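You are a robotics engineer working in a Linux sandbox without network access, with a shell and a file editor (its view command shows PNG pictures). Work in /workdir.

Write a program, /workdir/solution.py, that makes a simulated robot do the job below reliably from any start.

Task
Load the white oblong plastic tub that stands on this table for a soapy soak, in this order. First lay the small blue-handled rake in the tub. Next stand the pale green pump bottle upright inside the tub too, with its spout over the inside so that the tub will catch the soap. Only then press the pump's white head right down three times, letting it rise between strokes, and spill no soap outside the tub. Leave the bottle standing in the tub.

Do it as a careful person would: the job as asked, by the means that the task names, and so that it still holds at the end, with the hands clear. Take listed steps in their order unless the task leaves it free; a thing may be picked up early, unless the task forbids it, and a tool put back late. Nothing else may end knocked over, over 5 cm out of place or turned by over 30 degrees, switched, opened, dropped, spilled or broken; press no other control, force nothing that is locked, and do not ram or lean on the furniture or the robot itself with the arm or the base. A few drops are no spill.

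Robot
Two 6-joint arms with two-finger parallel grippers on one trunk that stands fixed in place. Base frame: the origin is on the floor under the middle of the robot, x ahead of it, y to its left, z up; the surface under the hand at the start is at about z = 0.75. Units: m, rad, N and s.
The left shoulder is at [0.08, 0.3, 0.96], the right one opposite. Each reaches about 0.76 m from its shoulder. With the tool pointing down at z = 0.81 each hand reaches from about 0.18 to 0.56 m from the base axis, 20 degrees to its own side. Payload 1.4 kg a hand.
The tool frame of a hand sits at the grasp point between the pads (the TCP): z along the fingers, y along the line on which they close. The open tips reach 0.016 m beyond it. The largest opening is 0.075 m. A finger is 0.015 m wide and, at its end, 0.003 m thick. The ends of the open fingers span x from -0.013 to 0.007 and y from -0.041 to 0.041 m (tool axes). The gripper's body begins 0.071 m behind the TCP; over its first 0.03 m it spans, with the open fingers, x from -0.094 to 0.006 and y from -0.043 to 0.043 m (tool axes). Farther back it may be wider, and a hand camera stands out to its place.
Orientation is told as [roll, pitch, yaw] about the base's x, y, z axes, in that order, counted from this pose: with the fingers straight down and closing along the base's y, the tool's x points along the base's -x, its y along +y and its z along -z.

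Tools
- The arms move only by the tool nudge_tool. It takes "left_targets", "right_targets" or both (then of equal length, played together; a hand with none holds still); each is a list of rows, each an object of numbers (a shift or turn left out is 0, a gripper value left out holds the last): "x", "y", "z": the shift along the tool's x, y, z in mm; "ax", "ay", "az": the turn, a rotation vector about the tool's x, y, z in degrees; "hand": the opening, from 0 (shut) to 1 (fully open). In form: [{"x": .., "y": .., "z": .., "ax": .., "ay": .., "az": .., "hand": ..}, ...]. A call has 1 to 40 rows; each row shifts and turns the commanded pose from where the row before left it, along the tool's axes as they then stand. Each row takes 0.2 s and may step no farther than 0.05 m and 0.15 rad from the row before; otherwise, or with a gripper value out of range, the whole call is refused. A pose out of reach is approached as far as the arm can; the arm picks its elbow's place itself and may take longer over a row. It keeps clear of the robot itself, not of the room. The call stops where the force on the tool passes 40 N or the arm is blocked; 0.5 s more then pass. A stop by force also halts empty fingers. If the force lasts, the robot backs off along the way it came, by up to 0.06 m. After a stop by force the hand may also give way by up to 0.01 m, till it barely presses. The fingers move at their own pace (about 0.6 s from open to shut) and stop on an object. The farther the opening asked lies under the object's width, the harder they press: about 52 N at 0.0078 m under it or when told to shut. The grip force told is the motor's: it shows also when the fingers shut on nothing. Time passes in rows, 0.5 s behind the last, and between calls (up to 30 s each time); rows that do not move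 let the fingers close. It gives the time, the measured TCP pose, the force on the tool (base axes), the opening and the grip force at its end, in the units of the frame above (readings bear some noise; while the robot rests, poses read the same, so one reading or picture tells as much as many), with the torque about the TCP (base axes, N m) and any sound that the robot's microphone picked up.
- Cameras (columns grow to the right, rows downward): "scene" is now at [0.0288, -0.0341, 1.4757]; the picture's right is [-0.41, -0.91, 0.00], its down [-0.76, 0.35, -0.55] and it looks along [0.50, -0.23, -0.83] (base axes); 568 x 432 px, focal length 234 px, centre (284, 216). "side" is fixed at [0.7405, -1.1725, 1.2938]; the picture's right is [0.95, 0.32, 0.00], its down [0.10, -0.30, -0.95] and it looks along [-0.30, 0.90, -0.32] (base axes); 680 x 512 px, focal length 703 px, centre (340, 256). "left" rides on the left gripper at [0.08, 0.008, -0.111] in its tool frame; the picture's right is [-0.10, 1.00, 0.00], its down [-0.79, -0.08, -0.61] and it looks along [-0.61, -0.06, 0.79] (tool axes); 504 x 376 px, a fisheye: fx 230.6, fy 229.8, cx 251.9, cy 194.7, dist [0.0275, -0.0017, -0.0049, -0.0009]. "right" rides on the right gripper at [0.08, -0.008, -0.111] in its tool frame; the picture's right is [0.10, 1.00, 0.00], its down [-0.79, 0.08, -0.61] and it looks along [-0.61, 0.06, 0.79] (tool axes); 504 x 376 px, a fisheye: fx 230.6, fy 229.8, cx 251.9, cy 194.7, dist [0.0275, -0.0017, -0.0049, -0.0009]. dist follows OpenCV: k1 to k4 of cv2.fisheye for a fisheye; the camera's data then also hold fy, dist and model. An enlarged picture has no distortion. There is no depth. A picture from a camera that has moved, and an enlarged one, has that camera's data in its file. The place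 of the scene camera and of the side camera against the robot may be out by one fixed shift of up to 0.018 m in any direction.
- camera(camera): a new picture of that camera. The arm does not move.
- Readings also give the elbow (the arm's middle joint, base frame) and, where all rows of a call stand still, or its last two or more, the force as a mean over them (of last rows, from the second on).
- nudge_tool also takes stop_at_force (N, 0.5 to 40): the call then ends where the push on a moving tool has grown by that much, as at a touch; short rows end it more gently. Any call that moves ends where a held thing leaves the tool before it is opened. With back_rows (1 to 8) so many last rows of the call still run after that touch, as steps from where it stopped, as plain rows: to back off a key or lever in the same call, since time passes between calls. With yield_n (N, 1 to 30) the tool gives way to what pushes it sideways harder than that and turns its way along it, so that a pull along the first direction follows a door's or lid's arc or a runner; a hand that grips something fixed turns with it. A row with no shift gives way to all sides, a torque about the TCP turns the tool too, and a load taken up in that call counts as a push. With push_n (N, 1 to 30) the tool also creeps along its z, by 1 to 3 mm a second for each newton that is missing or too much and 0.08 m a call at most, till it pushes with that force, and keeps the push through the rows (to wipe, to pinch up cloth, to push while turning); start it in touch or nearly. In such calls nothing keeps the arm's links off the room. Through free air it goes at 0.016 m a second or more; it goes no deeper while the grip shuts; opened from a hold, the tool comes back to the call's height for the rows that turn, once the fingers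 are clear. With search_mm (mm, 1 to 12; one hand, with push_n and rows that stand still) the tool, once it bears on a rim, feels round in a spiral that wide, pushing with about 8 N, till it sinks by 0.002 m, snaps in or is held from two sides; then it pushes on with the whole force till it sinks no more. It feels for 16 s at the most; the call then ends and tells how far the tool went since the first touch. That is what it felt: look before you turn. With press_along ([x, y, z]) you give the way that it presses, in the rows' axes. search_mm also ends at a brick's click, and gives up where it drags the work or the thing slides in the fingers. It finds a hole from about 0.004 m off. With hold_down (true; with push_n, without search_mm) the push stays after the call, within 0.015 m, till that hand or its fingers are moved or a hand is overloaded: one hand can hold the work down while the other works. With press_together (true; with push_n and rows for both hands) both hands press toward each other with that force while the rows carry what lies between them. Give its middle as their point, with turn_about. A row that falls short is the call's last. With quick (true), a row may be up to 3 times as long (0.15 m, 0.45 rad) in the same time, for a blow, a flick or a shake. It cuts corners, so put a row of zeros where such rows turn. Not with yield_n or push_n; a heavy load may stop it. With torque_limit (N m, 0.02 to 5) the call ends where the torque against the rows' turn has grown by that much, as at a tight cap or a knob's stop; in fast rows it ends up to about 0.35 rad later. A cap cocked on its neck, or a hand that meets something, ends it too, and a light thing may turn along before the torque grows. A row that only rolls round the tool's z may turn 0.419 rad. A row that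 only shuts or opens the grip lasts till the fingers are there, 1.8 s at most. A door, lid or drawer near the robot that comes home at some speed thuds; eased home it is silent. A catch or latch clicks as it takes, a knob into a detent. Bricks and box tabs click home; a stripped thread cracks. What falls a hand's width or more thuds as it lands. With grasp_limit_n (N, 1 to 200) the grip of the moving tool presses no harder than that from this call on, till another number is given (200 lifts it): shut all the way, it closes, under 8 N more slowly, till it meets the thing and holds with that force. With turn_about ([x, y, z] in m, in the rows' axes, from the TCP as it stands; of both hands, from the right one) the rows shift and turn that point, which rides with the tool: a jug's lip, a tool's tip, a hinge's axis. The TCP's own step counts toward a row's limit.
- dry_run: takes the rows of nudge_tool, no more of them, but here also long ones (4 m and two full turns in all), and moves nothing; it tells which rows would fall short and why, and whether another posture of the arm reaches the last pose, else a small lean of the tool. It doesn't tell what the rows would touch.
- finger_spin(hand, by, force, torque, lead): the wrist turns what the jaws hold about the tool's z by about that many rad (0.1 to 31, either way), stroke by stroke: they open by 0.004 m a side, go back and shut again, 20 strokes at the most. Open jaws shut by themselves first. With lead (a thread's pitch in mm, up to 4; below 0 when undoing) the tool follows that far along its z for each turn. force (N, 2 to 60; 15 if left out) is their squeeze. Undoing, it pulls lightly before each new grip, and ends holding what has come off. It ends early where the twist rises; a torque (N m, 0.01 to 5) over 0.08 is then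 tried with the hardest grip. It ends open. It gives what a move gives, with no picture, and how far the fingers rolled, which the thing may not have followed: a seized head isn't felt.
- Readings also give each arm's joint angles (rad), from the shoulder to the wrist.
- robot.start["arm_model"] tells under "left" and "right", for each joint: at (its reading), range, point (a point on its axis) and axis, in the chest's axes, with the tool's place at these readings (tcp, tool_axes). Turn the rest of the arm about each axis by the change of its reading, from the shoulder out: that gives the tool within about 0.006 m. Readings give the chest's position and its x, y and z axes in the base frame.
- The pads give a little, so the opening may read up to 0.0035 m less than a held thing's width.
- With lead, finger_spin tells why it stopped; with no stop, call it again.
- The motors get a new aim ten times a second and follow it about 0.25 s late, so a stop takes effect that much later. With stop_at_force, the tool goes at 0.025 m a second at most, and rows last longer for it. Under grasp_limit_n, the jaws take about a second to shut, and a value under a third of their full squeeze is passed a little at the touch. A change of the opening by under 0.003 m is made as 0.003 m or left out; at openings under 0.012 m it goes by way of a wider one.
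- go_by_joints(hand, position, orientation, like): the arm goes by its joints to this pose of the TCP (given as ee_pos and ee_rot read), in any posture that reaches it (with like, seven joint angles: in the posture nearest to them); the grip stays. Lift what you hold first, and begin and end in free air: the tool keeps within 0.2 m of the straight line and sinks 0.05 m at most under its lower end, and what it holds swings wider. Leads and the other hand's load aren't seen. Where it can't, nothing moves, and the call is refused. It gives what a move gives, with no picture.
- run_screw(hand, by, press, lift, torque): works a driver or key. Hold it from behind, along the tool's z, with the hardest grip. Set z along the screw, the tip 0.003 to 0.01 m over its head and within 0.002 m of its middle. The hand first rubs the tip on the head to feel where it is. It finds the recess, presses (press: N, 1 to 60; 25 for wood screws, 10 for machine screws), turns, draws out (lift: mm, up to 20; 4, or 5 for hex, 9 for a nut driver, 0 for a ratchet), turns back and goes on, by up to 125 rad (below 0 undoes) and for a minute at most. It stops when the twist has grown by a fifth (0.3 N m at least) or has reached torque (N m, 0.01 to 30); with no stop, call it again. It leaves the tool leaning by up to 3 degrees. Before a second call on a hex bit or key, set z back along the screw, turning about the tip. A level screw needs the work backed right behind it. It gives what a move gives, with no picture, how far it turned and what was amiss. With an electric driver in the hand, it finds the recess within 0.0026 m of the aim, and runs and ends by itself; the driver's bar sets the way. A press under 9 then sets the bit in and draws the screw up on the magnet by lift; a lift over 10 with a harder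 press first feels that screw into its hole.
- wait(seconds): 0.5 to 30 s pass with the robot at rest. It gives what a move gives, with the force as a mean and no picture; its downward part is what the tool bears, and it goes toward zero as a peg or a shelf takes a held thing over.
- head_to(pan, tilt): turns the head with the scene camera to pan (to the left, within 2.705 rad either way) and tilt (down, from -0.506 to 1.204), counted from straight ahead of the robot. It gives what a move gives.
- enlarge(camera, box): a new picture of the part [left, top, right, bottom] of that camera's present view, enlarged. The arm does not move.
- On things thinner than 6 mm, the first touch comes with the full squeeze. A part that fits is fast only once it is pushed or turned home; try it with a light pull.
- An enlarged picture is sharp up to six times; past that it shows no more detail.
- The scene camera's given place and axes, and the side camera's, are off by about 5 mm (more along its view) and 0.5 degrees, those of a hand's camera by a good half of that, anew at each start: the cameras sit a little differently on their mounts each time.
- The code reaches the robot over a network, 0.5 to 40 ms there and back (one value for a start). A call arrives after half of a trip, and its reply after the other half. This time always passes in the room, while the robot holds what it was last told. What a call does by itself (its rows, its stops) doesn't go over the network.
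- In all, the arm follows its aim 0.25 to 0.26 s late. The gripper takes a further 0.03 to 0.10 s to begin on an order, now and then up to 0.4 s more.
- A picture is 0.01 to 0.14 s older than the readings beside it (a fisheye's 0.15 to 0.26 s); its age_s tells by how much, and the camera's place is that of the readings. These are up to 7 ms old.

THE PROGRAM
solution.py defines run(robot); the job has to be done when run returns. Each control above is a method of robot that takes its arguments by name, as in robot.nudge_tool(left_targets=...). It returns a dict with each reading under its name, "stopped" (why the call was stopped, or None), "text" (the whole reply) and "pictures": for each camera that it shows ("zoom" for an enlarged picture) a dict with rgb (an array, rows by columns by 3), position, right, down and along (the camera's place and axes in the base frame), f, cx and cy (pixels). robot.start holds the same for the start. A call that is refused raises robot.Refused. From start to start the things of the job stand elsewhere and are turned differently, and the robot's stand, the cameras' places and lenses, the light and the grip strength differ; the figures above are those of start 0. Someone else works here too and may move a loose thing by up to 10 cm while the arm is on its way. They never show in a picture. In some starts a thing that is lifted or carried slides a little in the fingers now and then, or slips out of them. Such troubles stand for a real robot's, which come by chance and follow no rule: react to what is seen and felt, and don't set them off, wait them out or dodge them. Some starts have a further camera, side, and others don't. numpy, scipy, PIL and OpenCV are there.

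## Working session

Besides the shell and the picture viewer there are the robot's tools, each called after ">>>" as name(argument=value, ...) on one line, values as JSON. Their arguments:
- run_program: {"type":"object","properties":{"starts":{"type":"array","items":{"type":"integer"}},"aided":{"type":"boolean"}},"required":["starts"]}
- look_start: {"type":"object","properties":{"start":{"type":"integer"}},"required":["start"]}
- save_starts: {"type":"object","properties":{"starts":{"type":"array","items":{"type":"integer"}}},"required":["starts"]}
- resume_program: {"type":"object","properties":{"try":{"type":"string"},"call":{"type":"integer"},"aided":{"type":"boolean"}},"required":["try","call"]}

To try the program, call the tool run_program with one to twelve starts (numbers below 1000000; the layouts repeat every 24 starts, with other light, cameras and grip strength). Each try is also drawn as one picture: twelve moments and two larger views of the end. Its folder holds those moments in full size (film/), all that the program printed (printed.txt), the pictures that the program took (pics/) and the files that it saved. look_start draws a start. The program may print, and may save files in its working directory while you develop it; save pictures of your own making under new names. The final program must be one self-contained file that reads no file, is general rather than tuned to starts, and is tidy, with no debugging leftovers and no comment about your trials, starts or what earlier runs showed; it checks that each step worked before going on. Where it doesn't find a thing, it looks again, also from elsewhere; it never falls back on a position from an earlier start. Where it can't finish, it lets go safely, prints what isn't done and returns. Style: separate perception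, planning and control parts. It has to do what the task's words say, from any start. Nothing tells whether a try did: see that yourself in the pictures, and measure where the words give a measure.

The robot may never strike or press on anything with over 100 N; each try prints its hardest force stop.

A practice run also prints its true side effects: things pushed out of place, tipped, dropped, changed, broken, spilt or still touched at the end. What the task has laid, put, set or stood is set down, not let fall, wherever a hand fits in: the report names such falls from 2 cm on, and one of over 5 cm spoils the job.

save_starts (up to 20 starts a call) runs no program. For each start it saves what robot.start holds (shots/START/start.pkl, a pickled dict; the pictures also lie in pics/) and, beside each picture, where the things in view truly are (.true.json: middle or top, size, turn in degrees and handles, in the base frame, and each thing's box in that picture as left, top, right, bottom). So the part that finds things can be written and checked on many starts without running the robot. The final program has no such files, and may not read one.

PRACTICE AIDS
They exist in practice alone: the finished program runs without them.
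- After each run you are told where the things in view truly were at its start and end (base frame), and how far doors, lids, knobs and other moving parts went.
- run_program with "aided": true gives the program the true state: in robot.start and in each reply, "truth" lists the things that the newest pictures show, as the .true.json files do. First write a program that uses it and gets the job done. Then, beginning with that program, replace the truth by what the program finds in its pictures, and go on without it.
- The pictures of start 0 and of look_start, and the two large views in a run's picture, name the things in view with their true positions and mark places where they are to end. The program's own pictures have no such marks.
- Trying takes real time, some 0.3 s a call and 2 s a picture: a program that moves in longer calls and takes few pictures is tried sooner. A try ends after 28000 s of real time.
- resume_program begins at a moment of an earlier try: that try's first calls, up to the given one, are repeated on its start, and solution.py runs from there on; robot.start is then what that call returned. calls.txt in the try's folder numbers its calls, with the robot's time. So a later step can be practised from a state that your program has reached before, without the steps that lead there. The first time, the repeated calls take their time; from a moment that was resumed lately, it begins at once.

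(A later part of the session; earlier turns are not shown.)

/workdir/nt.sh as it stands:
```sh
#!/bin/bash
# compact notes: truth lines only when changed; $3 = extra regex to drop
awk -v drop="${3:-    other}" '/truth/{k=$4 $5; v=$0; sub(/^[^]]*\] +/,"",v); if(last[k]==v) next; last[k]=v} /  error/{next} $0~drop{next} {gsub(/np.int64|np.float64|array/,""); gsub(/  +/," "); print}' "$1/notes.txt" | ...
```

>>> run_program(starts=[3,5,8,9,10,11,12,13,14,15,16,17], aided=true)

```text
start 3: the program ran to its end; ended at 260 s after 202 calls; force stops 0; side effects: none; picture: runs/010_start3/film.png
truly, at the start (base frame, m): brush-cleaning rake middle [0.399, 0.31, 0.757], turned 151.0 degrees; soaking tub top [0.437, -0.144, 0.753], turned -22.0 degrees; refill pump bottle middle [0.451, 0.112, 0.813], turned -172.0 degrees; refill bottle's pump middle [0.45, 0.123, 0.909], slid to -0.0 (shut 0.0, open 0.013); soaking tub middle [0.437, -0.144, 0.787], turned -22.0 degrees; old toothbrush middle [0.61, 0.215, 0.758], turned -10.0 degrees; sponge middle [0.6, 0.45, 0.766]; top right table drawer middle [0.456, -0.394, 0.619], slid to 0.0 (shut 0.0, open 0.344); lilac hairbrush middle [0.656, 0.36, 0.764], turned 3.0 degrees; top left table drawer middle [0.456, 0.486, 0.619], slid to 0.0 (shut 0.0, open 0.344); mint hairbrush middle [0.726, -0.298, 0.764], turned 6.0 degrees; centre table drawer middle [0.456, 0.045, 0.618], slid to 0.0 (shut 0.0, open 0.344); flat hair tangle middle [0.767, -0.295, 0.782]; pink hairbrush middle [0.729, -0.418, 0.764], turned -5.0 degrees; plastic cup middle [0.755, 0.45, 0.8], turned -90.0 degrees; long hair tangle middle [0.774, -0.417, 0.782]
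truly, at the end (base frame, m): brush-cleaning rake middle [0.482, -0.164, 0.761], turned -22.0 degrees; soaking tub top [0.437, -0.147, 0.753], turned -22.0 degrees; refill pump bottle middle [0.431, -0.143, 0.829], turned -100.0 degrees; refill bottle's pump middle [0.419, -0.141, 0.925], slid to -0.0 (shut 0.0, open 0.013); sponge middle [0.6, 0.45, 0.766]; top left table drawer middle [0.456, 0.486, 0.619], slid to 0.0 (shut 0.0, open 0.344); top right table drawer middle [0.456, -0.394, 0.619], slid to 0.0 (shut 0.0, open 0.344); hair dryer plug middle [0.628, 0.675, 0.791], turned -90.0 degrees
truly, parts that move: refill bottle's pump slides from 0 (shut) to 13 (open) mm: -0 at the start, -0 to 13 on the way, -0 at the end; top right table drawer slides from 0 (shut) to 344 (open) mm: 0 at the start, 0 to 0 on the way, 0 at the end; top left table drawer slides from 0 (shut) to 344 (open) mm: 0 at the start, 0 to 0 on the way, 0 at the end; centre table drawer slides from 0 (shut) to 344 (open) mm: 0 at the start, 0 to 0 on the way, 0 at the end; middle left table drawer slides from 0 (shut) to 344 (open) mm: 0 at the start, 0 to 0 on the way, 0 at the end; table cupboard door turns from 0 (shut) to 105 (open) degrees: 0 at the start, 0 to 0 on the way, 0 at the end; middle right table drawer slides from 0 (shut) to 344 (open) mm: 0 at the start, 0 to 0 on the way, 0 at the end
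Looking again: the bottle is not where it was.
Done: rake and bottle are in the tub, and the pump was pressed three times.

start 5: the program ran to its end; ended at 222 s after 171 calls; force stops 0; side effects: none; picture: runs/010_start5/film.png
truly, at the start (base frame, m): brush-cleaning rake middle [0.449, 0.231, 0.757], turned 88.0 degrees; soaking tub top [0.464, -0.238, 0.753], turned -84.0 degrees; refill pump bottle middle [0.428, 0.054, 0.813], turned 68.0 degrees; refill bottle's pump middle [0.438, 0.05, 0.909], slid to -0.0 (shut 0.0, open 0.013); soaking tub middle [0.464, -0.238, 0.787], turned -84.0 degrees; sponge middle [0.6, 0.35, 0.766]; top left table drawer middle [0.456, 0.386, 0.619], slid to 0.0 (shut 0.0, open 0.344); old toothbrush middle [0.61, 0.115, 0.758], turned -10.0 degrees; lilac hairbrush middle [0.656, 0.26, 0.764], turned 3.0 degrees; top right table drawer middle [0.456, -0.494, 0.619], slid to 0.0 (shut 0.0, open 0.344); hair dryer plug middle [0.628, 0.575, 0.791], turned -90.0 degrees; centre table drawer middle [0.456, -0.055, 0.618], slid to 0.0 (shut 0.0, open 0.344); plastic cup middle [0.755, 0.35, 0.8], turned -90.0 degrees; mint hairbrush middle [0.726, -0.398, 0.764], turned 6.0 degrees; flat hair tangle middle [0.767, -0.395, 0.782]; pink hairbrush middle [0.729, -0.518, 0.764], turned -5.0 degrees
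truly, at the end (base frame, m): brush-cleaning rake middle [0.463, -0.278, 0.761], turned -84.0 degrees; soaking tub top [0.461, -0.239, 0.753], turned -85.0 degrees; refill pump bottle middle [0.441, -0.168, 0.817], turned 30.0 degrees; refill bottle's pump middle [0.446, -0.178, 0.913], slid to -0.0 (shut 0.0, open 0.013); soaking tub middle [0.461, -0.239, 0.787], turned -85.0 degrees; top right table drawer middle [0.456, -0.494, 0.619], slid to 0.0 (shut 0.0, open 0.344); hair dryer plug middle [0.628, 0.575, 0.791], turned -90.0 degrees; sponge middle [0.6, 0.35, 0.766]; top left table drawer middle [0.456, 0.386, 0.619], slid to 0.0 (shut 0.0, open 0.344)
truly, parts that move: refill bottle's pump slides from 0 (shut) to 13 (open) mm: -0 at the start, -0 to 13 on the way, -0 at the end; top left table drawer slides from 0 (shut) to 344 (open) mm: 0 at the start, 0 to 0 on the way, 0 at the end; top right table drawer slides from 0 (shut) to 344 (open) mm: 0 at the start, 0 to 0 on the way, 0 at the end; centre table drawer slides from 0 (shut) to 344 (open) mm: 0 at the start, 0 to 0 on the way, 0 at the end; middle left table drawer slides from 0 (shut) to 344 (open) mm: 0 at the start, 0 to 0 on the way, 0 at the end; hair dryer switch slides from 0 (shut) to 24 (open) mm: -0 at the start, -0 to -0 on the way, -0 at the end; table cupboard door turns from 0 (shut) to 105 (open) degrees: 0 at the start, 0 to 0 on the way, 0 at the end; middle right table drawer slides from 0 (shut) to 344 (open) mm: 0 at the start, 0 to 0 on the way, 0 at the end
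Done: rake and bottle are in the tub, and the pump was pressed three times.

start 8: the program ran to its end; ended at 257 s after 196 calls; force stops 0; side effects: none; picture: runs/010_start8/film.png
truly, at the start (base frame, m): brush-cleaning rake middle [0.376, 0.04, 0.757], turned -173.0 degrees; soaking tub top [0.518, -0.177, 0.753], turned 160.0 degrees; refill pump bottle middle [0.54, 0.05, 0.813], turned -60.0 degrees; refill bottle's pump middle [0.53, 0.045, 0.909], slid to -0.0 (shut 0.0, open 0.013); soaking tub middle [0.518, -0.177, 0.787], turned 160.0 degrees; sponge middle [0.65, 0.4, 0.766]; old toothbrush middle [0.66, 0.165, 0.758], turned -10.0 degrees; top left table drawer middle [0.506, 0.436, 0.619], slid to 0.0 (shut 0.0, open 0.344); top right table drawer middle [0.506, -0.444, 0.619], slid to 0.0 (shut 0.0, open 0.344); lilac hairbrush middle [0.706, 0.31, 0.764], turned 3.0 degrees; centre table drawer middle [0.506, -0.005, 0.618], slid to 0.0 (shut 0.0, open 0.344); mint hairbrush middle [0.776, -0.348, 0.764], turned 6.0 degrees; plastic cup middle [0.805, 0.4, 0.8], turned -90.0 degrees; flat hair tangle middle [0.817, -0.345, 0.782]; hair dryer plug middle [0.678, 0.625, 0.791], turned -90.0 degrees; pink hairbrush middle [0.779, -0.468, 0.764], turned -5.0 degrees
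truly, at the end (base frame, m): brush-cleaning rake middle [0.535, -0.186, 0.761], turned 159.0 degrees; refill pump bottle middle [0.442, -0.135, 0.817], turned 69.0 degrees; refill bottle's pump middle [0.452, -0.139, 0.913], slid to -0.0 (shut 0.0, open 0.013); top right table drawer middle [0.506, -0.444, 0.619], slid to 0.0 (shut 0.0, open 0.344); top left table drawer middle [0.506, 0.436, 0.619], slid to 0.0 (shut 0.0, open 0.344)
truly, parts that move: refill bottle's pump slides from 0 (shut) to 13 (open) mm: -0 at the start, -0 to 13 on the way, -0 at the end; top left table drawer slides from 0 (shut) to 344 (open) mm: 0 at the start, 0 to 0 on the way, 0 at the end; top right table drawer slides from 0 (shut) to 344 (open) mm: 0 at the start, 0 to 0 on the way, 0 at the end; centre table drawer slides from 0 (shut) to 344 (open) mm: 0 at the start, 0 to 0 on the way, 0 at the end; table cupboard door turns from 0 (shut) to 105 (open) degrees: 0 at the start, 0 to 0 on the way, 0 at the end; middle right table drawer slides from 0 (shut) to 344 (open) mm: 0 at the start, 0 to 0 on the way, 0 at the end
Looking again: the bottle has slid in the fingers.
Done: rake and bottle are in the tub, and the pump was pressed three times.

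start 9: the program ran to its end; ended at 196 s after 154 calls; force stops 0; side effects: none; picture: runs/010_start9/film.png
truly, at the start (base frame, m): brush-cleaning rake middle [0.313, 0.159, 0.757], turned -100.0 degrees; soaking tub top [0.406, -0.22, 0.753], turned -80.0 degrees; refill pump bottle middle [0.414, 0.067, 0.813], turned 53.0 degrees; refill bottle's pump middle [0.423, 0.06, 0.909], slid to -0.0 (shut 0.0, open 0.013); soaking tub middle [0.406, -0.22, 0.787], turned -80.0 degrees; sponge middle [0.55, 0.4, 0.766]; old toothbrush middle [0.56, 0.165, 0.758], turned -10.0 degrees; lilac hairbrush middle [0.606, 0.31, 0.764], turned 3.0 degrees; top left table drawer middle [0.406, 0.436, 0.619], slid to 0.0 (shut 0.0, open 0.344); top right table drawer middle [0.406, -0.444, 0.619], slid to 0.0 (shut 0.0, open 0.344); mint hairbrush middle [0.676, -0.348, 0.764], turned 6.0 degrees; plastic cup middle [0.705, 0.4, 0.8], turned -90.0 degrees; flat hair tangle middle [0.717, -0.345, 0.782]; pink hairbrush middle [0.679, -0.468, 0.764], turned -5.0 degrees; round hair tangle middle [0.756, -0.338, 0.782]; hair dryer plug middle [0.578, 0.625, 0.791], turned -90.0 degrees
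truly, at the end (base frame, m): brush-cleaning rake middle [0.405, -0.251, 0.761], turned 89.0 degrees; soaking tub top [0.405, -0.22, 0.753], turned -81.0 degrees; refill pump bottle middle [0.383, -0.138, 0.817], turned 8.0 degrees; refill bottle's pump middle [0.384, -0.149, 0.913], slid to -0.0 (shut 0.0, open 0.013); soaking tub middle [0.405, -0.22, 0.787], turned -81.0 degrees; sponge middle [0.55, 0.4, 0.766]; hair dryer plug middle [0.578, 0.625, 0.791], turned -90.0 degrees; top right table drawer middle [0.406, -0.444, 0.619], slid to 0.0 (shut 0.0, open 0.344); top left table drawer middle [0.406, 0.436, 0.619], slid to 0.0 (shut 0.0, open 0.344)
truly, parts that move: refill bottle's pump slides from 0 (shut) to 13 (open) mm: -0 at the start, -0 to 13 on the way, -0 at the end; top left table drawer slides from 0 (shut) to 344 (open) mm: 0 at the start, 0 to 0 on the way, 0 at the end; top right table drawer slides from 0 (shut) to 344 (open) mm: 0 at the start, 0 to 0 on the way, 0 at the end; spray bottle trigger turns from 0 (shut) to 20 (open) degrees: -0 at the start, -0 to -0 on the way, -0 at the end; centre table drawer slides from 0 (shut) to 344 (open) mm: 0 at the start, 0 to 0 on the way, 0 at the end; middle left table drawer slides from 0 (shut) to 344 (open) mm: 0 at the start, 0 to 0 on the way, 0 at the end; middle right table drawer slides from 0 (shut) to 344 (open) mm: 0 at the start, 0 to 0 on the way, 0 at the end
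Looking again: the left arm was stopped: stopped in row 5 (left hand): the held thing left the tool; the commanded pose is now the measured one.
Looking again: the bottle has slipped out of the fingers.
Done: rake and bottle are in the tub, and the pump was pressed three times.

start 10: the program ran to its end; ended at 246 s after 190 calls; force stops 0; side effects: none; picture: runs/010_start10/film.png
truly, at the start (base frame, m): brush-cleaning rake middle [0.431, 0.257, 0.757], turned 150.0 degrees; soaking tub top [0.439, -0.18, 0.753], turned 132.0 degrees; refill pump bottle middle [0.459, 0.034, 0.813], turned 56.0 degrees; refill bottle's pump middle [0.468, 0.028, 0.909], slid to -0.0 (shut 0.0, open 0.013); soaking tub middle [0.439, -0.18, 0.787], turned 132.0 degrees; sponge middle [0.6, 0.4, 0.766]; old toothbrush middle [0.61, 0.165, 0.758], turned -10.0 degrees; lilac hairbrush middle [0.656, 0.31, 0.764], turned 3.0 degrees; top right table drawer middle [0.456, -0.444, 0.619], slid to 0.0 (shut 0.0, open 0.344); top left table drawer middle [0.456, 0.436, 0.619], slid to 0.0 (shut 0.0, open 0.344); mint hairbrush middle [0.726, -0.348, 0.764], turned 6.0 degrees; plastic cup middle [0.755, 0.4, 0.8], turned -90.0 degrees; flat hair tangle middle [0.767, -0.345, 0.782]; pink hairbrush middle [0.729, -0.468, 0.764], turned -5.0 degrees; centre table drawer middle [0.456, -0.005, 0.618], slid to 0.0 (shut 0.0, open 0.344); hair dryer plug middle [0.628, 0.625, 0.791], turned -90.0 degrees
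truly, at the end (base frame, m): brush-cleaning rake middle [0.467, -0.213, 0.761], turned -48.0 degrees; soaking tub top [0.438, -0.182, 0.753], turned 132.0 degrees; refill pump bottle middle [0.396, -0.113, 0.817], turned 41.0 degrees; refill bottle's pump middle [0.404, -0.121, 0.913], slid to -0.0 (shut 0.0, open 0.013); hair dryer plug middle [0.628, 0.625, 0.791], turned -90.0 degrees; sponge middle [0.6, 0.4, 0.766]; top right table drawer middle [0.456, -0.444, 0.619], slid to 0.0 (shut 0.0, open 0.344); soaking tub middle [0.438, -0.182, 0.787], turned 132.0 degrees; top left table drawer middle [0.456, 0.436, 0.619], slid to 0.0 (shut 0.0, open 0.344)
truly, parts that move: refill bottle's pump slides from 0 (shut) to 13 (open) mm: -0 at the start, -0 to 13 on the way, -0 at the end; top right table drawer slides from 0 (shut) to 344 (open) mm: 0 at the start, 0 to 0 on the way, 0 at the end; top left table drawer slides from 0 (shut) to 344 (open) mm: 0 at the start, 0 to 0 on the way, 0 at the end; centre table drawer slides from 0 (shut) to 344 (open) mm: 0 at the start, 0 to 0 on the way, 0 at the end; middle left table drawer slides from 0 (shut) to 344 (open) mm: 0 at the start, 0 to 0 on the way, 0 at the end; middle right table drawer slides from 0 (shut) to 344 (open) mm: 0 at the start, 0 to 0 on the way, 0 at the end
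Looking again: the left arm was stopped: stopped in row 6 (left hand): the held thing left the tool; the commanded pose is now the measured one.
Looking again: the bottle has slipped out of the fingers.
Done: rake and bottle are in the tub, and the pump was pressed three times.

start 11: the program ran to its end; ended at 255 s after 197 calls; force stops 0; side effects: none; picture: runs/010_start11/film.png
truly, at the start (base frame, m): brush-cleaning rake middle [0.46, 0.273, 0.757], turned -170.0 degrees; soaking tub top [0.511, -0.086, 0.753], turned -158.0 degrees; refill pump bottle middle [0.498, 0.137, 0.813], turned -120.0 degrees; refill bottle's pump middle [0.488, 0.143, 0.909], slid to -0.0 (shut 0.0, open 0.013); soaking tub middle [0.511, -0.086, 0.787], turned -158.0 degrees; old toothbrush middle [0.66, 0.215, 0.758], turned -10.0 degrees; top right table drawer middle [0.506, -0.394, 0.619], slid to 0.0 (shut 0.0, open 0.344); sponge middle [0.65, 0.45, 0.766]; top left table drawer middle [0.506, 0.486, 0.619], slid to 0.0 (shut 0.0, open 0.344); lilac hairbrush middle [0.706, 0.36, 0.764], turned 3.0 degrees; centre table drawer middle [0.506, 0.045, 0.618], slid to 0.0 (shut 0.0, open 0.344); mint hairbrush middle [0.776, -0.298, 0.764], turned 6.0 degrees; flat hair tangle middle [0.817, -0.295, 0.782]; pink hairbrush middle [0.779, -0.418, 0.764], turned -5.0 degrees; plastic cup middle [0.805, 0.45, 0.8], turned -90.0 degrees
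truly, at the end (base frame, m): brush-cleaning rake middle [0.545, -0.066, 0.761], turned 34.0 degrees; refill pump bottle middle [0.451, -0.113, 0.817], turned 112.0 degrees; refill bottle's pump middle [0.461, -0.109, 0.913], slid to -0.0 (shut 0.0, open 0.013); top left table drawer middle [0.506, 0.486, 0.619], slid to 0.0 (shut 0.0, open 0.344); sponge middle [0.65, 0.45, 0.766]; top right table drawer middle [0.506, -0.394, 0.619], slid to 0.0 (shut 0.0, open 0.344)
truly, parts that move: refill bottle's pump slides from 0 (shut) to 13 (open) mm: -0 at the start, -0 to 13 on the way, -0 at the end; top right table drawer slides from 0 (shut) to 344 (open) mm: 0 at the start, 0 to 0 on the way, 0 at the end; top left table drawer slides from 0 (shut) to 344 (open) mm: 0 at the start, 0 to 0 on the way, 0 at the end; centre table drawer slides from 0 (shut) to 344 (open) mm: 0 at the start, 0 to 0 on the way, 0 at the end; middle left table drawer slides from 0 (shut) to 344 (open) mm: 0 at the start, 0 to 0 on the way, 0 at the end; table cupboard door turns from 0 (shut) to 105 (open) degrees: 0 at the start, 0 to 0 on the way, 0 at the end
Done: rake and bottle are in the tub, and the pump was pressed three times.

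start 12: the program ran to its end; ended at 214 s after 164 calls; force stops 0; side effects: none; picture: runs/010_start12/film.png
truly, at the start (base frame, m): brush-cleaning rake middle [0.328, 0.082, 0.757], turned 83.0 degrees; soaking tub top [0.418, -0.152, 0.753], turned -20.0 degrees; refill pump bottle middle [0.411, 0.166, 0.813], turned 5.0 degrees; refill bottle's pump middle [0.412, 0.155, 0.909], slid to -0.0 (shut 0.0, open 0.013); soaking tub middle [0.418, -0.152, 0.787], turned -20.0 degrees; sponge middle [0.55, 0.4, 0.766]; old toothbrush middle [0.56, 0.165, 0.758], turned -10.0 degrees; lilac hairbrush middle [0.606, 0.31, 0.764], turned 3.0 degrees; top left table drawer middle [0.406, 0.436, 0.619], slid to 0.0 (shut 0.0, open 0.344); top right table drawer middle [0.406, -0.444, 0.619], slid to 0.0 (shut 0.0, open 0.344); mint hairbrush middle [0.676, -0.348, 0.764], turned 6.0 degrees; plastic cup middle [0.705, 0.4, 0.8], turned -90.0 degrees; flat hair tangle middle [0.717, -0.345, 0.782]; pink hairbrush middle [0.679, -0.468, 0.764], turned -5.0 degrees; round hair tangle middle [0.756, -0.338, 0.782]; hair dryer plug middle [0.578, 0.625, 0.791], turned -90.0 degrees
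truly, at the end (base frame, m): brush-cleaning rake middle [0.461, -0.169, 0.761], turned -20.0 degrees; soaking tub top [0.418, -0.155, 0.753], turned -20.0 degrees; refill pump bottle middle [0.338, -0.113, 0.817], turned 70.0 degrees; refill bottle's pump middle [0.349, -0.117, 0.913], slid to -0.0 (shut 0.0, open 0.013); sponge middle [0.55, 0.4, 0.766]; hair dryer plug middle [0.578, 0.625, 0.791], turned -90.0 degrees; top right table drawer middle [0.406, -0.444, 0.619], slid to 0.0 (shut 0.0, open 0.344); top left table drawer middle [0.406, 0.436, 0.619], slid to 0.0 (shut 0.0, open 0.344); spray bottle trigger middle [0.703, 0.645, 0.975], turned to -0.0 degrees (shut 0.0, open 20.0); soaking tub middle [0.418, -0.155, 0.787], turned -20.0 degrees
truly, parts that move: refill bottle's pump slides from 0 (shut) to 13 (open) mm: -0 at the start, -0 to 13 on the way, -0 at the end; top left table drawer slides from 0 (shut) to 344 (open) mm: 0 at the start, 0 to 0 on the way, 0 at the end; top right table drawer slides from 0 (shut) to 344 (open) mm: 0 at the start, 0 to 0 on the way, 0 at the end; spray bottle trigger turns from 0 (shut) to 20 (open) degrees: -0 at the start, -0 to -0 on the way, -0 at the end; centre table drawer slides from 0 (shut) to 344 (open) mm: 0 at the start, 0 to 0 on the way, 0 at the end
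Done: rake and bottle are in the tub, and the pump was pressed three times.

start 13: the program ran to its end; ended at 167 s after 130 calls; force stops 0; side effects: none; picture: runs/010_start13/film.png
truly, at the start (base frame, m): brush-cleaning rake middle [0.31, 0.135, 0.757], turned 77.0 degrees; soaking tub top [0.397, -0.119, 0.753], turned 134.0 degrees; refill pump bottle middle [0.407, 0.169, 0.813], turned -28.0 degrees; refill bottle's pump middle [0.402, 0.159, 0.909], slid to -0.0 (shut 0.0, open 0.013); old toothbrush middle [0.56, 0.215, 0.758], turned -10.0 degrees; soaking tub middle [0.397, -0.119, 0.787], turned 134.0 degrees; sponge middle [0.55, 0.45, 0.766]; lilac hairbrush middle [0.606, 0.36, 0.764], turned 3.0 degrees; top right table drawer middle [0.406, -0.394, 0.619], slid to 0.0 (shut 0.0, open 0.344); mint hairbrush middle [0.676, -0.298, 0.764], turned 6.0 degrees; top left table drawer middle [0.406, 0.486, 0.619], slid to 0.0 (shut 0.0, open 0.344); flat hair tangle middle [0.717, -0.295, 0.782]; pink hairbrush middle [0.679, -0.418, 0.764], turned -5.0 degrees; plastic cup middle [0.705, 0.45, 0.8], turned -90.0 degrees; long hair tangle middle [0.724, -0.417, 0.782]; centre table drawer middle [0.406, 0.045, 0.618], slid to 0.0 (shut 0.0, open 0.344)
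truly, at the end (base frame, m): brush-cleaning rake middle [0.343, -0.081, 0.761], turned 133.0 degrees; soaking tub top [0.397, -0.119, 0.753], turned 134.0 degrees; refill pump bottle middle [0.44, -0.161, 0.817], turned -123.0 degrees; refill bottle's pump middle [0.43, -0.155, 0.913], slid to -0.0 (shut 0.0, open 0.013); sponge middle [0.55, 0.45, 0.766]; top left table drawer middle [0.406, 0.486, 0.619], slid to 0.0 (shut 0.0, open 0.344); hair dryer plug middle [0.578, 0.675, 0.791], turned -90.0 degrees; top right table drawer middle [0.406, -0.394, 0.619], slid to 0.0 (shut 0.0, open 0.344); lilac hairbrush middle [0.606, 0.36, 0.764], turned 3.0 degrees; old toothbrush middle [0.56, 0.215, 0.758], turned -10.0 degrees
truly, parts that move: refill bottle's pump slides from 0 (shut) to 13 (open) mm: -0 at the start, -0 to 13 on the way, -0 at the end; top right table drawer slides from 0 (shut) to 344 (open) mm: 0 at the start, 0 to 0 on the way, 0 at the end; top left table drawer slides from 0 (shut) to 344 (open) mm: 0 at the start, 0 to 0 on the way, 0 at the end; centre table drawer slides from 0 (shut) to 344 (open) mm: 0 at the start, 0 to 0 on the way, 0 at the end; middle right table drawer slides from 0 (shut) to 344 (open) mm: 0 at the start, 0 to 0 on the way, 0 at the end
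Done: rake and bottle are in the tub, and the pump was pressed three times.

start 14: the program ran to its end; ended at 226 s after 167 calls; force stops 0; side effects: none; picture: runs/010_start14/film.png
truly, at the start (base frame, m): brush-cleaning rake middle [0.289, 0.098, 0.757], turned -161.0 degrees; soaking tub top [0.418, -0.138, 0.753], turned 110.0 degrees; refill pump bottle middle [0.426, 0.074, 0.813], turned 137.0 degrees; refill bottle's pump middle [0.434, 0.082, 0.909], slid to -0.0 (shut 0.0, open 0.013); soaking tub middle [0.418, -0.138, 0.787], turned 110.0 degrees; sponge middle [0.55, 0.4, 0.766]; old toothbrush middle [0.56, 0.165, 0.758], turned -10.0 degrees; lilac hairbrush middle [0.606, 0.31, 0.764], turned 3.0 degrees; top left table drawer middle [0.406, 0.436, 0.619], slid to 0.0 (shut 0.0, open 0.344); top right table drawer middle [0.406, -0.444, 0.619], slid to 0.0 (shut 0.0, open 0.344); mint hairbrush middle [0.676, -0.348, 0.764], turned 6.0 degrees; plastic cup middle [0.705, 0.4, 0.8], turned -90.0 degrees; flat hair tangle middle [0.717, -0.345, 0.782]; pink hairbrush middle [0.679, -0.468, 0.764], turned -5.0 degrees; round hair tangle middle [0.756, -0.338, 0.782]; hair dryer plug middle [0.578, 0.625, 0.791], turned -90.0 degrees
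truly, at the end (base frame, m): brush-cleaning rake middle [0.439, -0.176, 0.761], turned 99.0 degrees; soaking tub top [0.416, -0.138, 0.753], turned 110.0 degrees; refill pump bottle middle [0.394, -0.071, 0.817], turned 32.0 degrees; refill bottle's pump middle [0.4, -0.08, 0.913], slid to -0.0 (shut 0.0, open 0.013); hair dryer plug middle [0.578, 0.625, 0.791], turned -90.0 degrees; sponge middle [0.55, 0.4, 0.766]; top right table drawer middle [0.406, -0.444, 0.619], slid to 0.0 (shut 0.0, open 0.344); top left table drawer middle [0.406, 0.436, 0.619], slid to 0.0 (shut 0.0, open 0.344); spray bottle trigger middle [0.703, 0.645, 0.975], turned to -0.0 degrees (shut 0.0, open 20.0)
truly, parts that move: refill bottle's pump slides from 0 (shut) to 13 (open) mm: -0 at the start, -0 to 13 on the way, -0 at the end; top left table drawer slides from 0 (shut) to 344 (open) mm: 0 at the start, 0 to 0 on the way, 0 at the end; top right table drawer slides from 0 (shut) to 344 (open) mm: 0 at the start, 0 to 0 on the way, 0 at the end; spray bottle trigger turns from 0 (shut) to 20 (open) degrees: -0 at the start, -0 to -0 on the way, -0 at the end; centre table drawer slides from 0 (shut) to 344 (open) mm: 0 at the start, 0 to 0 on the way, 0 at the end; middle left table drawer slides from 0 (shut) to 344 (open) mm: 0 at the start, 0 to 0 on the way, 0 at the end; middle right table drawer slides from 0 (shut) to 344 (open) mm: 0 at the start, 0 to 0 on the way, 0 at the end
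Done: rake and bottle are in the tub, and the pump was pressed three times.

start 15: the program ran to its end; ended at 165 s after 128 calls; force stops 0; side effects: none; picture: runs/010_start15/film.png
truly, at the start (base frame, m): brush-cleaning rake middle [0.357, 0.047, 0.757], turned -57.0 degrees; soaking tub top [0.49, -0.155, 0.753], turned -7.0 degrees; refill pump bottle middle [0.509, 0.025, 0.813], turned 91.0 degrees; refill bottle's pump middle [0.52, 0.025, 0.909], slid to -0.0 (shut 0.0, open 0.013); soaking tub middle [0.49, -0.155, 0.787], turned -7.0 degrees; sponge middle [0.65, 0.35, 0.766]; top left table drawer middle [0.506, 0.386, 0.619], slid to 0.0 (shut 0.0, open 0.344); old toothbrush middle [0.66, 0.115, 0.758], turned -10.0 degrees; top right table drawer middle [0.506, -0.494, 0.619], slid to 0.0 (shut 0.0, open 0.344); lilac hairbrush middle [0.706, 0.26, 0.764], turned 3.0 degrees; centre table drawer middle [0.506, -0.055, 0.618], slid to 0.0 (shut 0.0, open 0.344); hair dryer plug middle [0.678, 0.575, 0.791], turned -90.0 degrees; plastic cup middle [0.805, 0.35, 0.8], turned -90.0 degrees; mint hairbrush middle [0.776, -0.398, 0.764], turned 6.0 degrees
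truly, at the end (base frame, m): brush-cleaning rake middle [0.52, -0.159, 0.761], turned -7.0 degrees; refill pump bottle middle [0.41, -0.144, 0.817], turned 82.0 degrees; refill bottle's pump middle [0.421, -0.146, 0.913], slid to -0.0 (shut 0.0, open 0.013); top right table drawer middle [0.506, -0.494, 0.619], slid to 0.0 (shut 0.0, open 0.344); hair dryer plug middle [0.678, 0.575, 0.791], turned -90.0 degrees; top left table drawer middle [0.506, 0.386, 0.619], slid to 0.0 (shut 0.0, open 0.344)
truly, parts that move: refill bottle's pump slides from 0 (shut) to 13 (open) mm: -0 at the start, -0 to 13 on the way, -0 at the end; top left table drawer slides from 0 (shut) to 344 (open) mm: 0 at the start, 0 to 0 on the way, 0 at the end; top right table drawer slides from 0 (shut) to 344 (open) mm: 0 at the start, 0 to 0 on the way, 0 at the end; centre table drawer slides from 0 (shut) to 344 (open) mm: 0 at the start, 0 to 0 on the way, 0 at the end
Done: rake and bottle are in the tub, and the pump was pressed three times.

start 16: the program ran to its end; ended at 214 s after 165 calls; force stops 0; side effects: none; picture: runs/010_start16/film.png
truly, at the start (base frame, m): brush-cleaning rake middle [0.325, 0.199, 0.757], turned -152.0 degrees; soaking tub top [0.434, -0.145, 0.753], turned 46.0 degrees; refill pump bottle middle [0.442, 0.087, 0.813], turned -155.0 degrees; refill bottle's pump middle [0.437, 0.097, 0.909], slid to -0.0 (shut 0.0, open 0.013); soaking tub middle [0.434, -0.145, 0.787], turned 46.0 degrees; sponge middle [0.6, 0.4, 0.766]; old toothbrush middle [0.61, 0.165, 0.758], turned -10.0 degrees; lilac hairbrush middle [0.656, 0.31, 0.764], turned 3.0 degrees; top left table drawer middle [0.456, 0.436, 0.619],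 slid to 0.0 (shut 0.0, open 0.344); top right table drawer middle [0.456, -0.444, 0.619], slid to 0.0 (shut 0.0, open 0.344); mint hairbrush middle [0.726, -0.348, 0.764], turned 6.0 degrees; plastic cup middle [0.755, 0.4, 0.8], turned -90.0 degrees; flat hair tangle middle [0.767, -0.345, 0.782]; centre table drawer middle [0.456, -0.005, 0.618], slid to 0.0 (shut 0.0, open 0.344); pink hairbrush middle [0.729, -0.468, 0.764], turned -5.0 degrees; hair dryer plug middle [0.628, 0.625, 0.791], turned -90.0 degrees
truly, at the end (base frame, m): brush-cleaning rake middle [0.462, -0.114, 0.761], turned 46.0 degrees; soaking tub top [0.432, -0.142, 0.753], turned 46.0 degrees; refill pump bottle middle [0.388, -0.192, 0.817], turned 136.0 degrees; refill bottle's pump middle [0.395, -0.184, 0.913], slid to -0.0 (shut 0.0, open 0.013); top right table drawer middle [0.456, -0.444, 0.619], slid to 0.0 (shut 0.0, open 0.344); sponge middle [0.6, 0.4, 0.766]; top left table drawer middle [0.456, 0.436, 0.619], slid to 0.0 (shut 0.0, open 0.344); hair dryer plug middle [0.628, 0.625, 0.791], turned -90.0 degrees; soaking tub middle [0.432, -0.142, 0.787], turned 46.0 degrees
truly, parts that move: refill bottle's pump slides from 0 (shut) to 13 (open) mm: -0 at the start, -0 to 13 on the way, -0 at the end; top left table drawer slides from 0 (shut) to 344 (open) mm: 0 at the start, 0 to 0 on the way, 0 at the end; top right table drawer slides from 0 (shut) to 344 (open) mm: 0 at the start, 0 to 0 on the way, 0 at the end; centre table drawer slides from 0 (shut) to 344 (open) mm: 0 at the start, 0 to 0 on the way, 0 at the end; middle left table drawer slides from 0 (shut) to 344 (open) mm: 0 at the start, 0 to 0 on the way, 0 at the end; table cupboard door turns from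 0 (shut) to 105 (open) degrees: 0 at the start, 0 to 0 on the way, 0 at the end; middle right table drawer slides from 0 (shut) to 344 (open) mm: 0 at the start, 0 to 0 on the way, 0 at the end
Done: rake and bottle are in the tub, and the pump was pressed three times.

start 17: the program ran to its end; ended at 165 s after 131 calls; force stops 0; side effects: none; picture: runs/010_start17/film.png
truly, at the start (base frame, m): brush-cleaning rake middle [0.361, 0.07, 0.757], turned -178.0 degrees; soaking tub top [0.449, -0.283, 0.753], turned -180.0 degrees; refill pump bottle middle [0.484, -0.003, 0.813], turned 152.0 degrees; refill bottle's pump middle [0.489, 0.007, 0.909], slid to -0.0 (shut 0.0, open 0.013); soaking tub middle [0.449, -0.283, 0.787], turned -180.0 degrees; sponge middle [0.6, 0.35, 0.766]; top left table drawer middle [0.456, 0.386, 0.619], slid to 0.0 (shut 0.0, open 0.344); old toothbrush middle [0.61, 0.115, 0.758], turned -10.0 degrees; lilac hairbrush middle [0.656, 0.26, 0.764], turned 3.0 degrees; top right table drawer middle [0.456, -0.494, 0.619], slid to 0.0 (shut 0.0, open 0.344); centre table drawer middle [0.456, -0.055, 0.618], slid to 0.0 (shut 0.0, open 0.344); hair dryer plug middle [0.628, 0.575, 0.791], turned -90.0 degrees; plastic cup middle [0.755, 0.35, 0.8], turned -90.0 degrees; mint hairbrush middle [0.726, -0.398, 0.764], turned 6.0 degrees; flat hair tangle middle [0.767, -0.395, 0.782]; pink hairbrush middle [0.729, -0.518, 0.764], turned -5.0 degrees
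truly, at the end (base frame, m): brush-cleaning rake middle [0.49, -0.291, 0.761], turned 179.0 degrees; soaking tub top [0.449, -0.283, 0.753], turned -180.0 degrees; refill pump bottle middle [0.381, -0.283, 0.817], turned 90.0 degrees; refill bottle's pump middle [0.392, -0.283, 0.913], slid to -0.0 (shut 0.0, open 0.013); soaking tub middle [0.449, -0.283, 0.787], turned -180.0 degrees; top right table drawer middle [0.456, -0.494, 0.619], slid to 0.0 (shut 0.0, open 0.344); hair dryer plug middle [0.628, 0.575, 0.791], turned -90.0 degrees; sponge middle [0.6, 0.35, 0.766]; top left table drawer middle [0.456, 0.386, 0.619], slid to 0.0 (shut 0.0, open 0.344)
truly, parts that move: refill bottle's pump slides from 0 (shut) to 13 (open) mm: -0 at the start, -0 to 13 on the way, -0 at the end; top left table drawer slides from 0 (shut) to 344 (open) mm: 0 at the start, 0 to 0 on the way, 0 at the end; top right table drawer slides from 0 (shut) to 344 (open) mm: 0 at the start, 0 to 0 on the way, 0 at the end; centre table drawer slides from 0 (shut) to 344 (open) mm: 0 at the start, 0 to 0 on the way, 0 at the end; middle right table drawer slides from 0 (shut) to 344 (open) mm: 0 at the start, 0 to 0 on the way, 0 at the end
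Done: rake and bottle are in the tub, and the pump was pressed three times.
```

```bash
cd /workdir && python an.py 010; ./nt.sh runs/010_start3 200 'other|sink' | grep -n -A75 'plan bottle' | tail -62 | head -45
```

```text
010_start3 rL0 rR10 bL35 bR20 | unloc 0 / 36 | minshare {'r': 0.89, 't': 0.73, 'b': 0.49} held 0.96 maxshift 4 | press 6 [3.0, 7.0, -3.0] pump ['0.0007', '0.013', '0.013', '0.0006', '0.013'] | sought 8 resync 0 t [202 257.9]
      [129 166.8]  missing ['rake']
      [159 205.5] UPSET the bottle is not where it was
      [166 211.3]  missing ['rake']
      [202 257.9]  missing ['rake']
010_start5 rL0 rR0 bR35 | unloc 1 / 30 | minshare {'r': 0.98, 't': 0.91, 'b': 0.89} held 0.96 maxshift 6 | press 6 [-3.0, 0.0, -14.0] pump ['0.013', '0.013', '0.013'] | sought 0 resync 0 t [171 219.2]
010_start8 rR20 bL35 bL35 bR20 | unloc 0 / 33 | minshare {'r': 0.88, 't': 0.93, 'b': 0.9} held 0.91 maxshift 35 | press 6 [-5.0, -1.0, -20.0] pump ['0.013', '0.013', '0.013'] | sought 0 resync 0 t [196 255.0]
      [75 98.4] UPSET the bottle has slid in the fingers
      [158 204.0]  missing ['rake']
      [196 255.0]  missing ['rake']
010_start9 rR20 bL35 bL35 | unloc 0 / 27 | minshare {'r': 0.86, 't': 0.67, 'b': 0.79} held 0.85 maxshift 5 | press 6 [-2.0, -2.0, -15.0] pump ['0.013', '0.013', '0.013'] | sought 0 resync 0 t [154 193.6]
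      [72 95.6] STOPPED stopped in row 5 (left hand): the held thing left the tool; the commanded pose is now the measured one time_s: 95.6
      [72 95.6] UPSET the left arm was stopped: stopped in row 5 (left hand): the held thing left the tool; the commanded pose is now the measured one
      [73 96.6] UPSET the bottle has slipped out of the fingers
010_start10 rL0 rR10 bL35 bL35 | unloc 0 / 32 | minshare {'r': 0.87, 't': 0.91, 'b': 0.86} held 0.91 maxshift 7 | press 6 [-5.0, -3.0, -18.0] pump ['0.013', '0.013', '0.013'] | sought 0 resync 0 t [190 243.5]
      [103 138.0] STOPPED stopped in row 6 (left hand): the held thing left the tool; the commanded pose is now the measured one time_s: 138.0
      [103 138.0] UPSET the left arm was stopped: stopped in row 6 (left hand): the held thing left the tool; the commanded pose is now the measured one
      [104 139.0] UPSET the bottle has slipped out of the fingers
010_start11 rL0 rR20 bL20 bR28 | unloc 1 / 35 | minshare {'r': 0.89, 't': 0.89, 'b': 0.91} held 0.9 maxshift 12 | press 6 [-3.0, -2.0, -17.0] pump ['0.013', '0.013', '0.013'] | sought 0 resync 0 t [197 253.1]
010_start12 rL10 rR10 bL28 | unloc 0 / 29 | minshare {'r': 0.87, 't': 0.86, 'b': 0.87} held 0.97 maxshift 6 | press 6 [-3.0, -2.0, -15.0] pump ['0.013', '0.013', '0.013'] | sought 0 resync 0 t [164 211.1]
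010_start13 rL20 bR35 | unloc 1 / 22 | minshare {'r': 0.88, 't': 0.86, 'b': 0.92} held 0.93 maxshift 3 | press 6 [-1.0, -0.0, -14.0] pump ['0.013', '0.013', '0.013'] | sought 0 resync 0 t [130 164.4]
010_start14 rL10 rR20 bL28 | unloc 0 / 29 | minshare {'r': 0.99, 't': 0.75, 'b': 0.83} held 0.97 maxshift 5 | press 6 [-2.0, -0.0, -15.0] pump ['0.013', '0.013', '0.013'] | sought 0 resync 0 t [167 223.7]
010_start15 rR10 bR35 | unloc 0 / 22 | minshare {'r': 0.9, 't': 0.99, 'b': 0.82} held 0.99 maxshift 5 | press 6 [-2.0, -0.0, -13.0] pump ['0.013', '0.013', '0.013'] | sought 0 resync 0 t [128 162.9]
      [93 116.1]  missing ['rake']
      [128 162.9]  missing ['rake']
010_start16 rL0 rR10 bR35 | unloc 1 / 28 | minshare {'r': 0.87, 't': 0.94, 'b': 0.9} held 0.97 maxshift 4 | press 6 [-6.0, -2.0, -16.0] pump ['0.013', '0.013', '0.013'] | sought 0 resync 0 t [165 211.2]
010_start17 rR30 bR28 | unloc 0 / 23 | minshare {'r': 0.77, 't': 0.94, 'b': 0.96} held 0.81 maxshift 2 | press 6 [-4.0, -1.0, -16.0] pump ['0.013', '0.013', '0.013'] | sought 0 resync 0 t [131 162.9]
106-[144 187.9] place (0.4190,-0.1415,0.7540 y170.2 t0.0) 0.1
107-[146 190.6] truth bottle [0.419, -0.145, 0.919] -101.0 1 [0.855, 0.984]
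108-[146 190.6] look right True ((284), 294) tool (0.4106,-0.1420,0.9833 y168.3 t160.8)
109-[146 190.6] held ('(0.4140,-0.1453,0.8543 y169.4 t1.2)', (0.96), 92, ([-0.9, -0.2, -0.3, -0. , -0. , -0.7])) gap 0.0312
110-[146 190.6] refit tub (0.4314,-0.1471,0.7500 y157.9 t0.0) 1.0 74 [ 1.3 -1.1 0. ]
111-[149 193.6] truth bottle [0.424, -0.144, 0.868] -101.0 0 [0.804, 0.932]
112-[149 193.6] look right True ((320), 333) tool (0.4158,-0.1426,0.9317 y168.2 t160.6)
113-[149 193.6] held ('(0.4200,-0.1437,0.8028 y169.6 t0.5)', (1.0), 92, ([ 0.3, 0.2, 0.1, 0.1, 0.1, -0.2])) gap 0.0312
114-[156 202.5] down (0.4240,-0.1423,0.7636 y169.6 t1.0) for (0.4203,-0.1425,0.7540 y169.9 t0.0) [2.2 1. 9.5]
115-[159 205.5] truth g rake [0.481, -0.163, 0.761] -22.0 0 [0.754, 0.768]
116-[159 205.5] truth bottle [0.428, -0.143, 0.829] -101.0 0 [0.766, 0.893]
117-[159 205.5] look right True ((335), 344) tool (0.3935,-0.1388,0.9517 y168.3 t161.7)
118-[159 205.5] refit bottle (0.4313,-0.1431,0.7540 y171.3 t0.0) 0.49 79 [ 7.2 -0.8 0. ]
119-[159 205.5] sought bottle ('(0.4291,-0.1424,0.7540 y120.4 t0.0)', (0.61))
120-[159 205.5] UPSET the bottle is not where it was
121-[166 211.3] way bottle (0.4306,-0.1450,0.7540 y169.8 t0.0) [0.794, 0.126]
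122-[166 211.3] survey {'tub': '(0.4303,-0.1459,0.7500 y158.2 t0.0)', 'rake': '(0.5075,-0.1763,0.7540 y-21.5 t0.0)', 'bottle': '(0.4306,-0.1450,0.7540 y169.8 t0.0)'} missing ['rake']
123-[169 218.4] look right True ((235), 252) tool (0.4406,-0.2423,0.9802 y-171.1 t167.9)
124-[169 218.4] sought rake None
125-[171 220.6] look right True ((265), 288) tool (0.4291,-0.1450,0.9722 y-157.4 t168.8)
126-[171 220.6] sought rake None
127-[171 220.6] refit bottle (0.4264,-0.1406,0.7540 y174.3 t0.0) 0.64 47 [-4.2 4.5 0. ]
128-[173 222.4] truth bottle [0.428, -0.143, 0.829] -101.0 0 [0.765, 0.893]
129-[173 222.4] truth pump 0.0007
130-[173 222.4] look right True ((281), 298) tool (0.4301,-0.1422,0.9541 y-157.1 t168.9)
131-[173 222.4] sought rake None
132-[173 222.4] refit bottle (0.4278,-0.1401,0.7540 y171.5 t0.0) 0.77 39 [1.4 0.4 0. ]
133-[173 222.4] way bottle (0.4278,-0.1401,0.7540 y171.5 t0.0) [0.539, 0.433]
134-[173 222.4] risen 0.4659341
135-[174 226.4] press 14.0 [ 1.6 0.4 -2.4] [-2.7 -0.9 16.6]
136-[175 227.7] press 19.0 [ 6.7 8.9 -3.3] [-0.4 0.7 22.2]
137-[176 227.7] truth g rake [0.481, -0.162, 0.761] -22.0 5 [0.753, 0.77]
138-[176 227.7] truth bottle [0.432, -0.136, 0.83] -100.0 6 [0.762, 0.897]
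139-[176 227.7] truth pump 0.013
140-[181 233.0] truth g rake [0.481, -0.163, 0.761] -22.0 0 [0.754, 0.768]
141-[181 233.0] truth bottle [0.429, -0.142, 0.829] -100.0 0 [0.766, 0.893]
142-[181 233.0] look right True ((282), 313) tool (0.4300,-0.1358,0.9552 y-156.5 t168.8)
143-[181 233.0] sought rake None
144-[181 233.0] refit bottle (0.4273,-0.1404,0.7540 y175.8 t0.0) 0.61 49 [-0.5 -0.3 0. ]
145-[181 233.0] way bottle (0.4273,-0.1404,0.7540 y175.8 t0.0) [0.571, 0.278]
146-[181 233.0] risen 0.46976453
147-[182 236.9] press 14.0 [ 1.6 6.5 -2.7] [-0.1 1.5 18.5]
148-[183 238.3] press 19.0 [ 5.6 13.6 -3.9] [-0.5 2.7 21.3]
149-[184 238.3] truth g rake [0.482, -0.163, 0.761] -22.0 4 [0.753, 0.77]
150-[184 238.3] truth bottle [0.432, -0.137, 0.829] -100.0 5 [0.763, 0.896]
```

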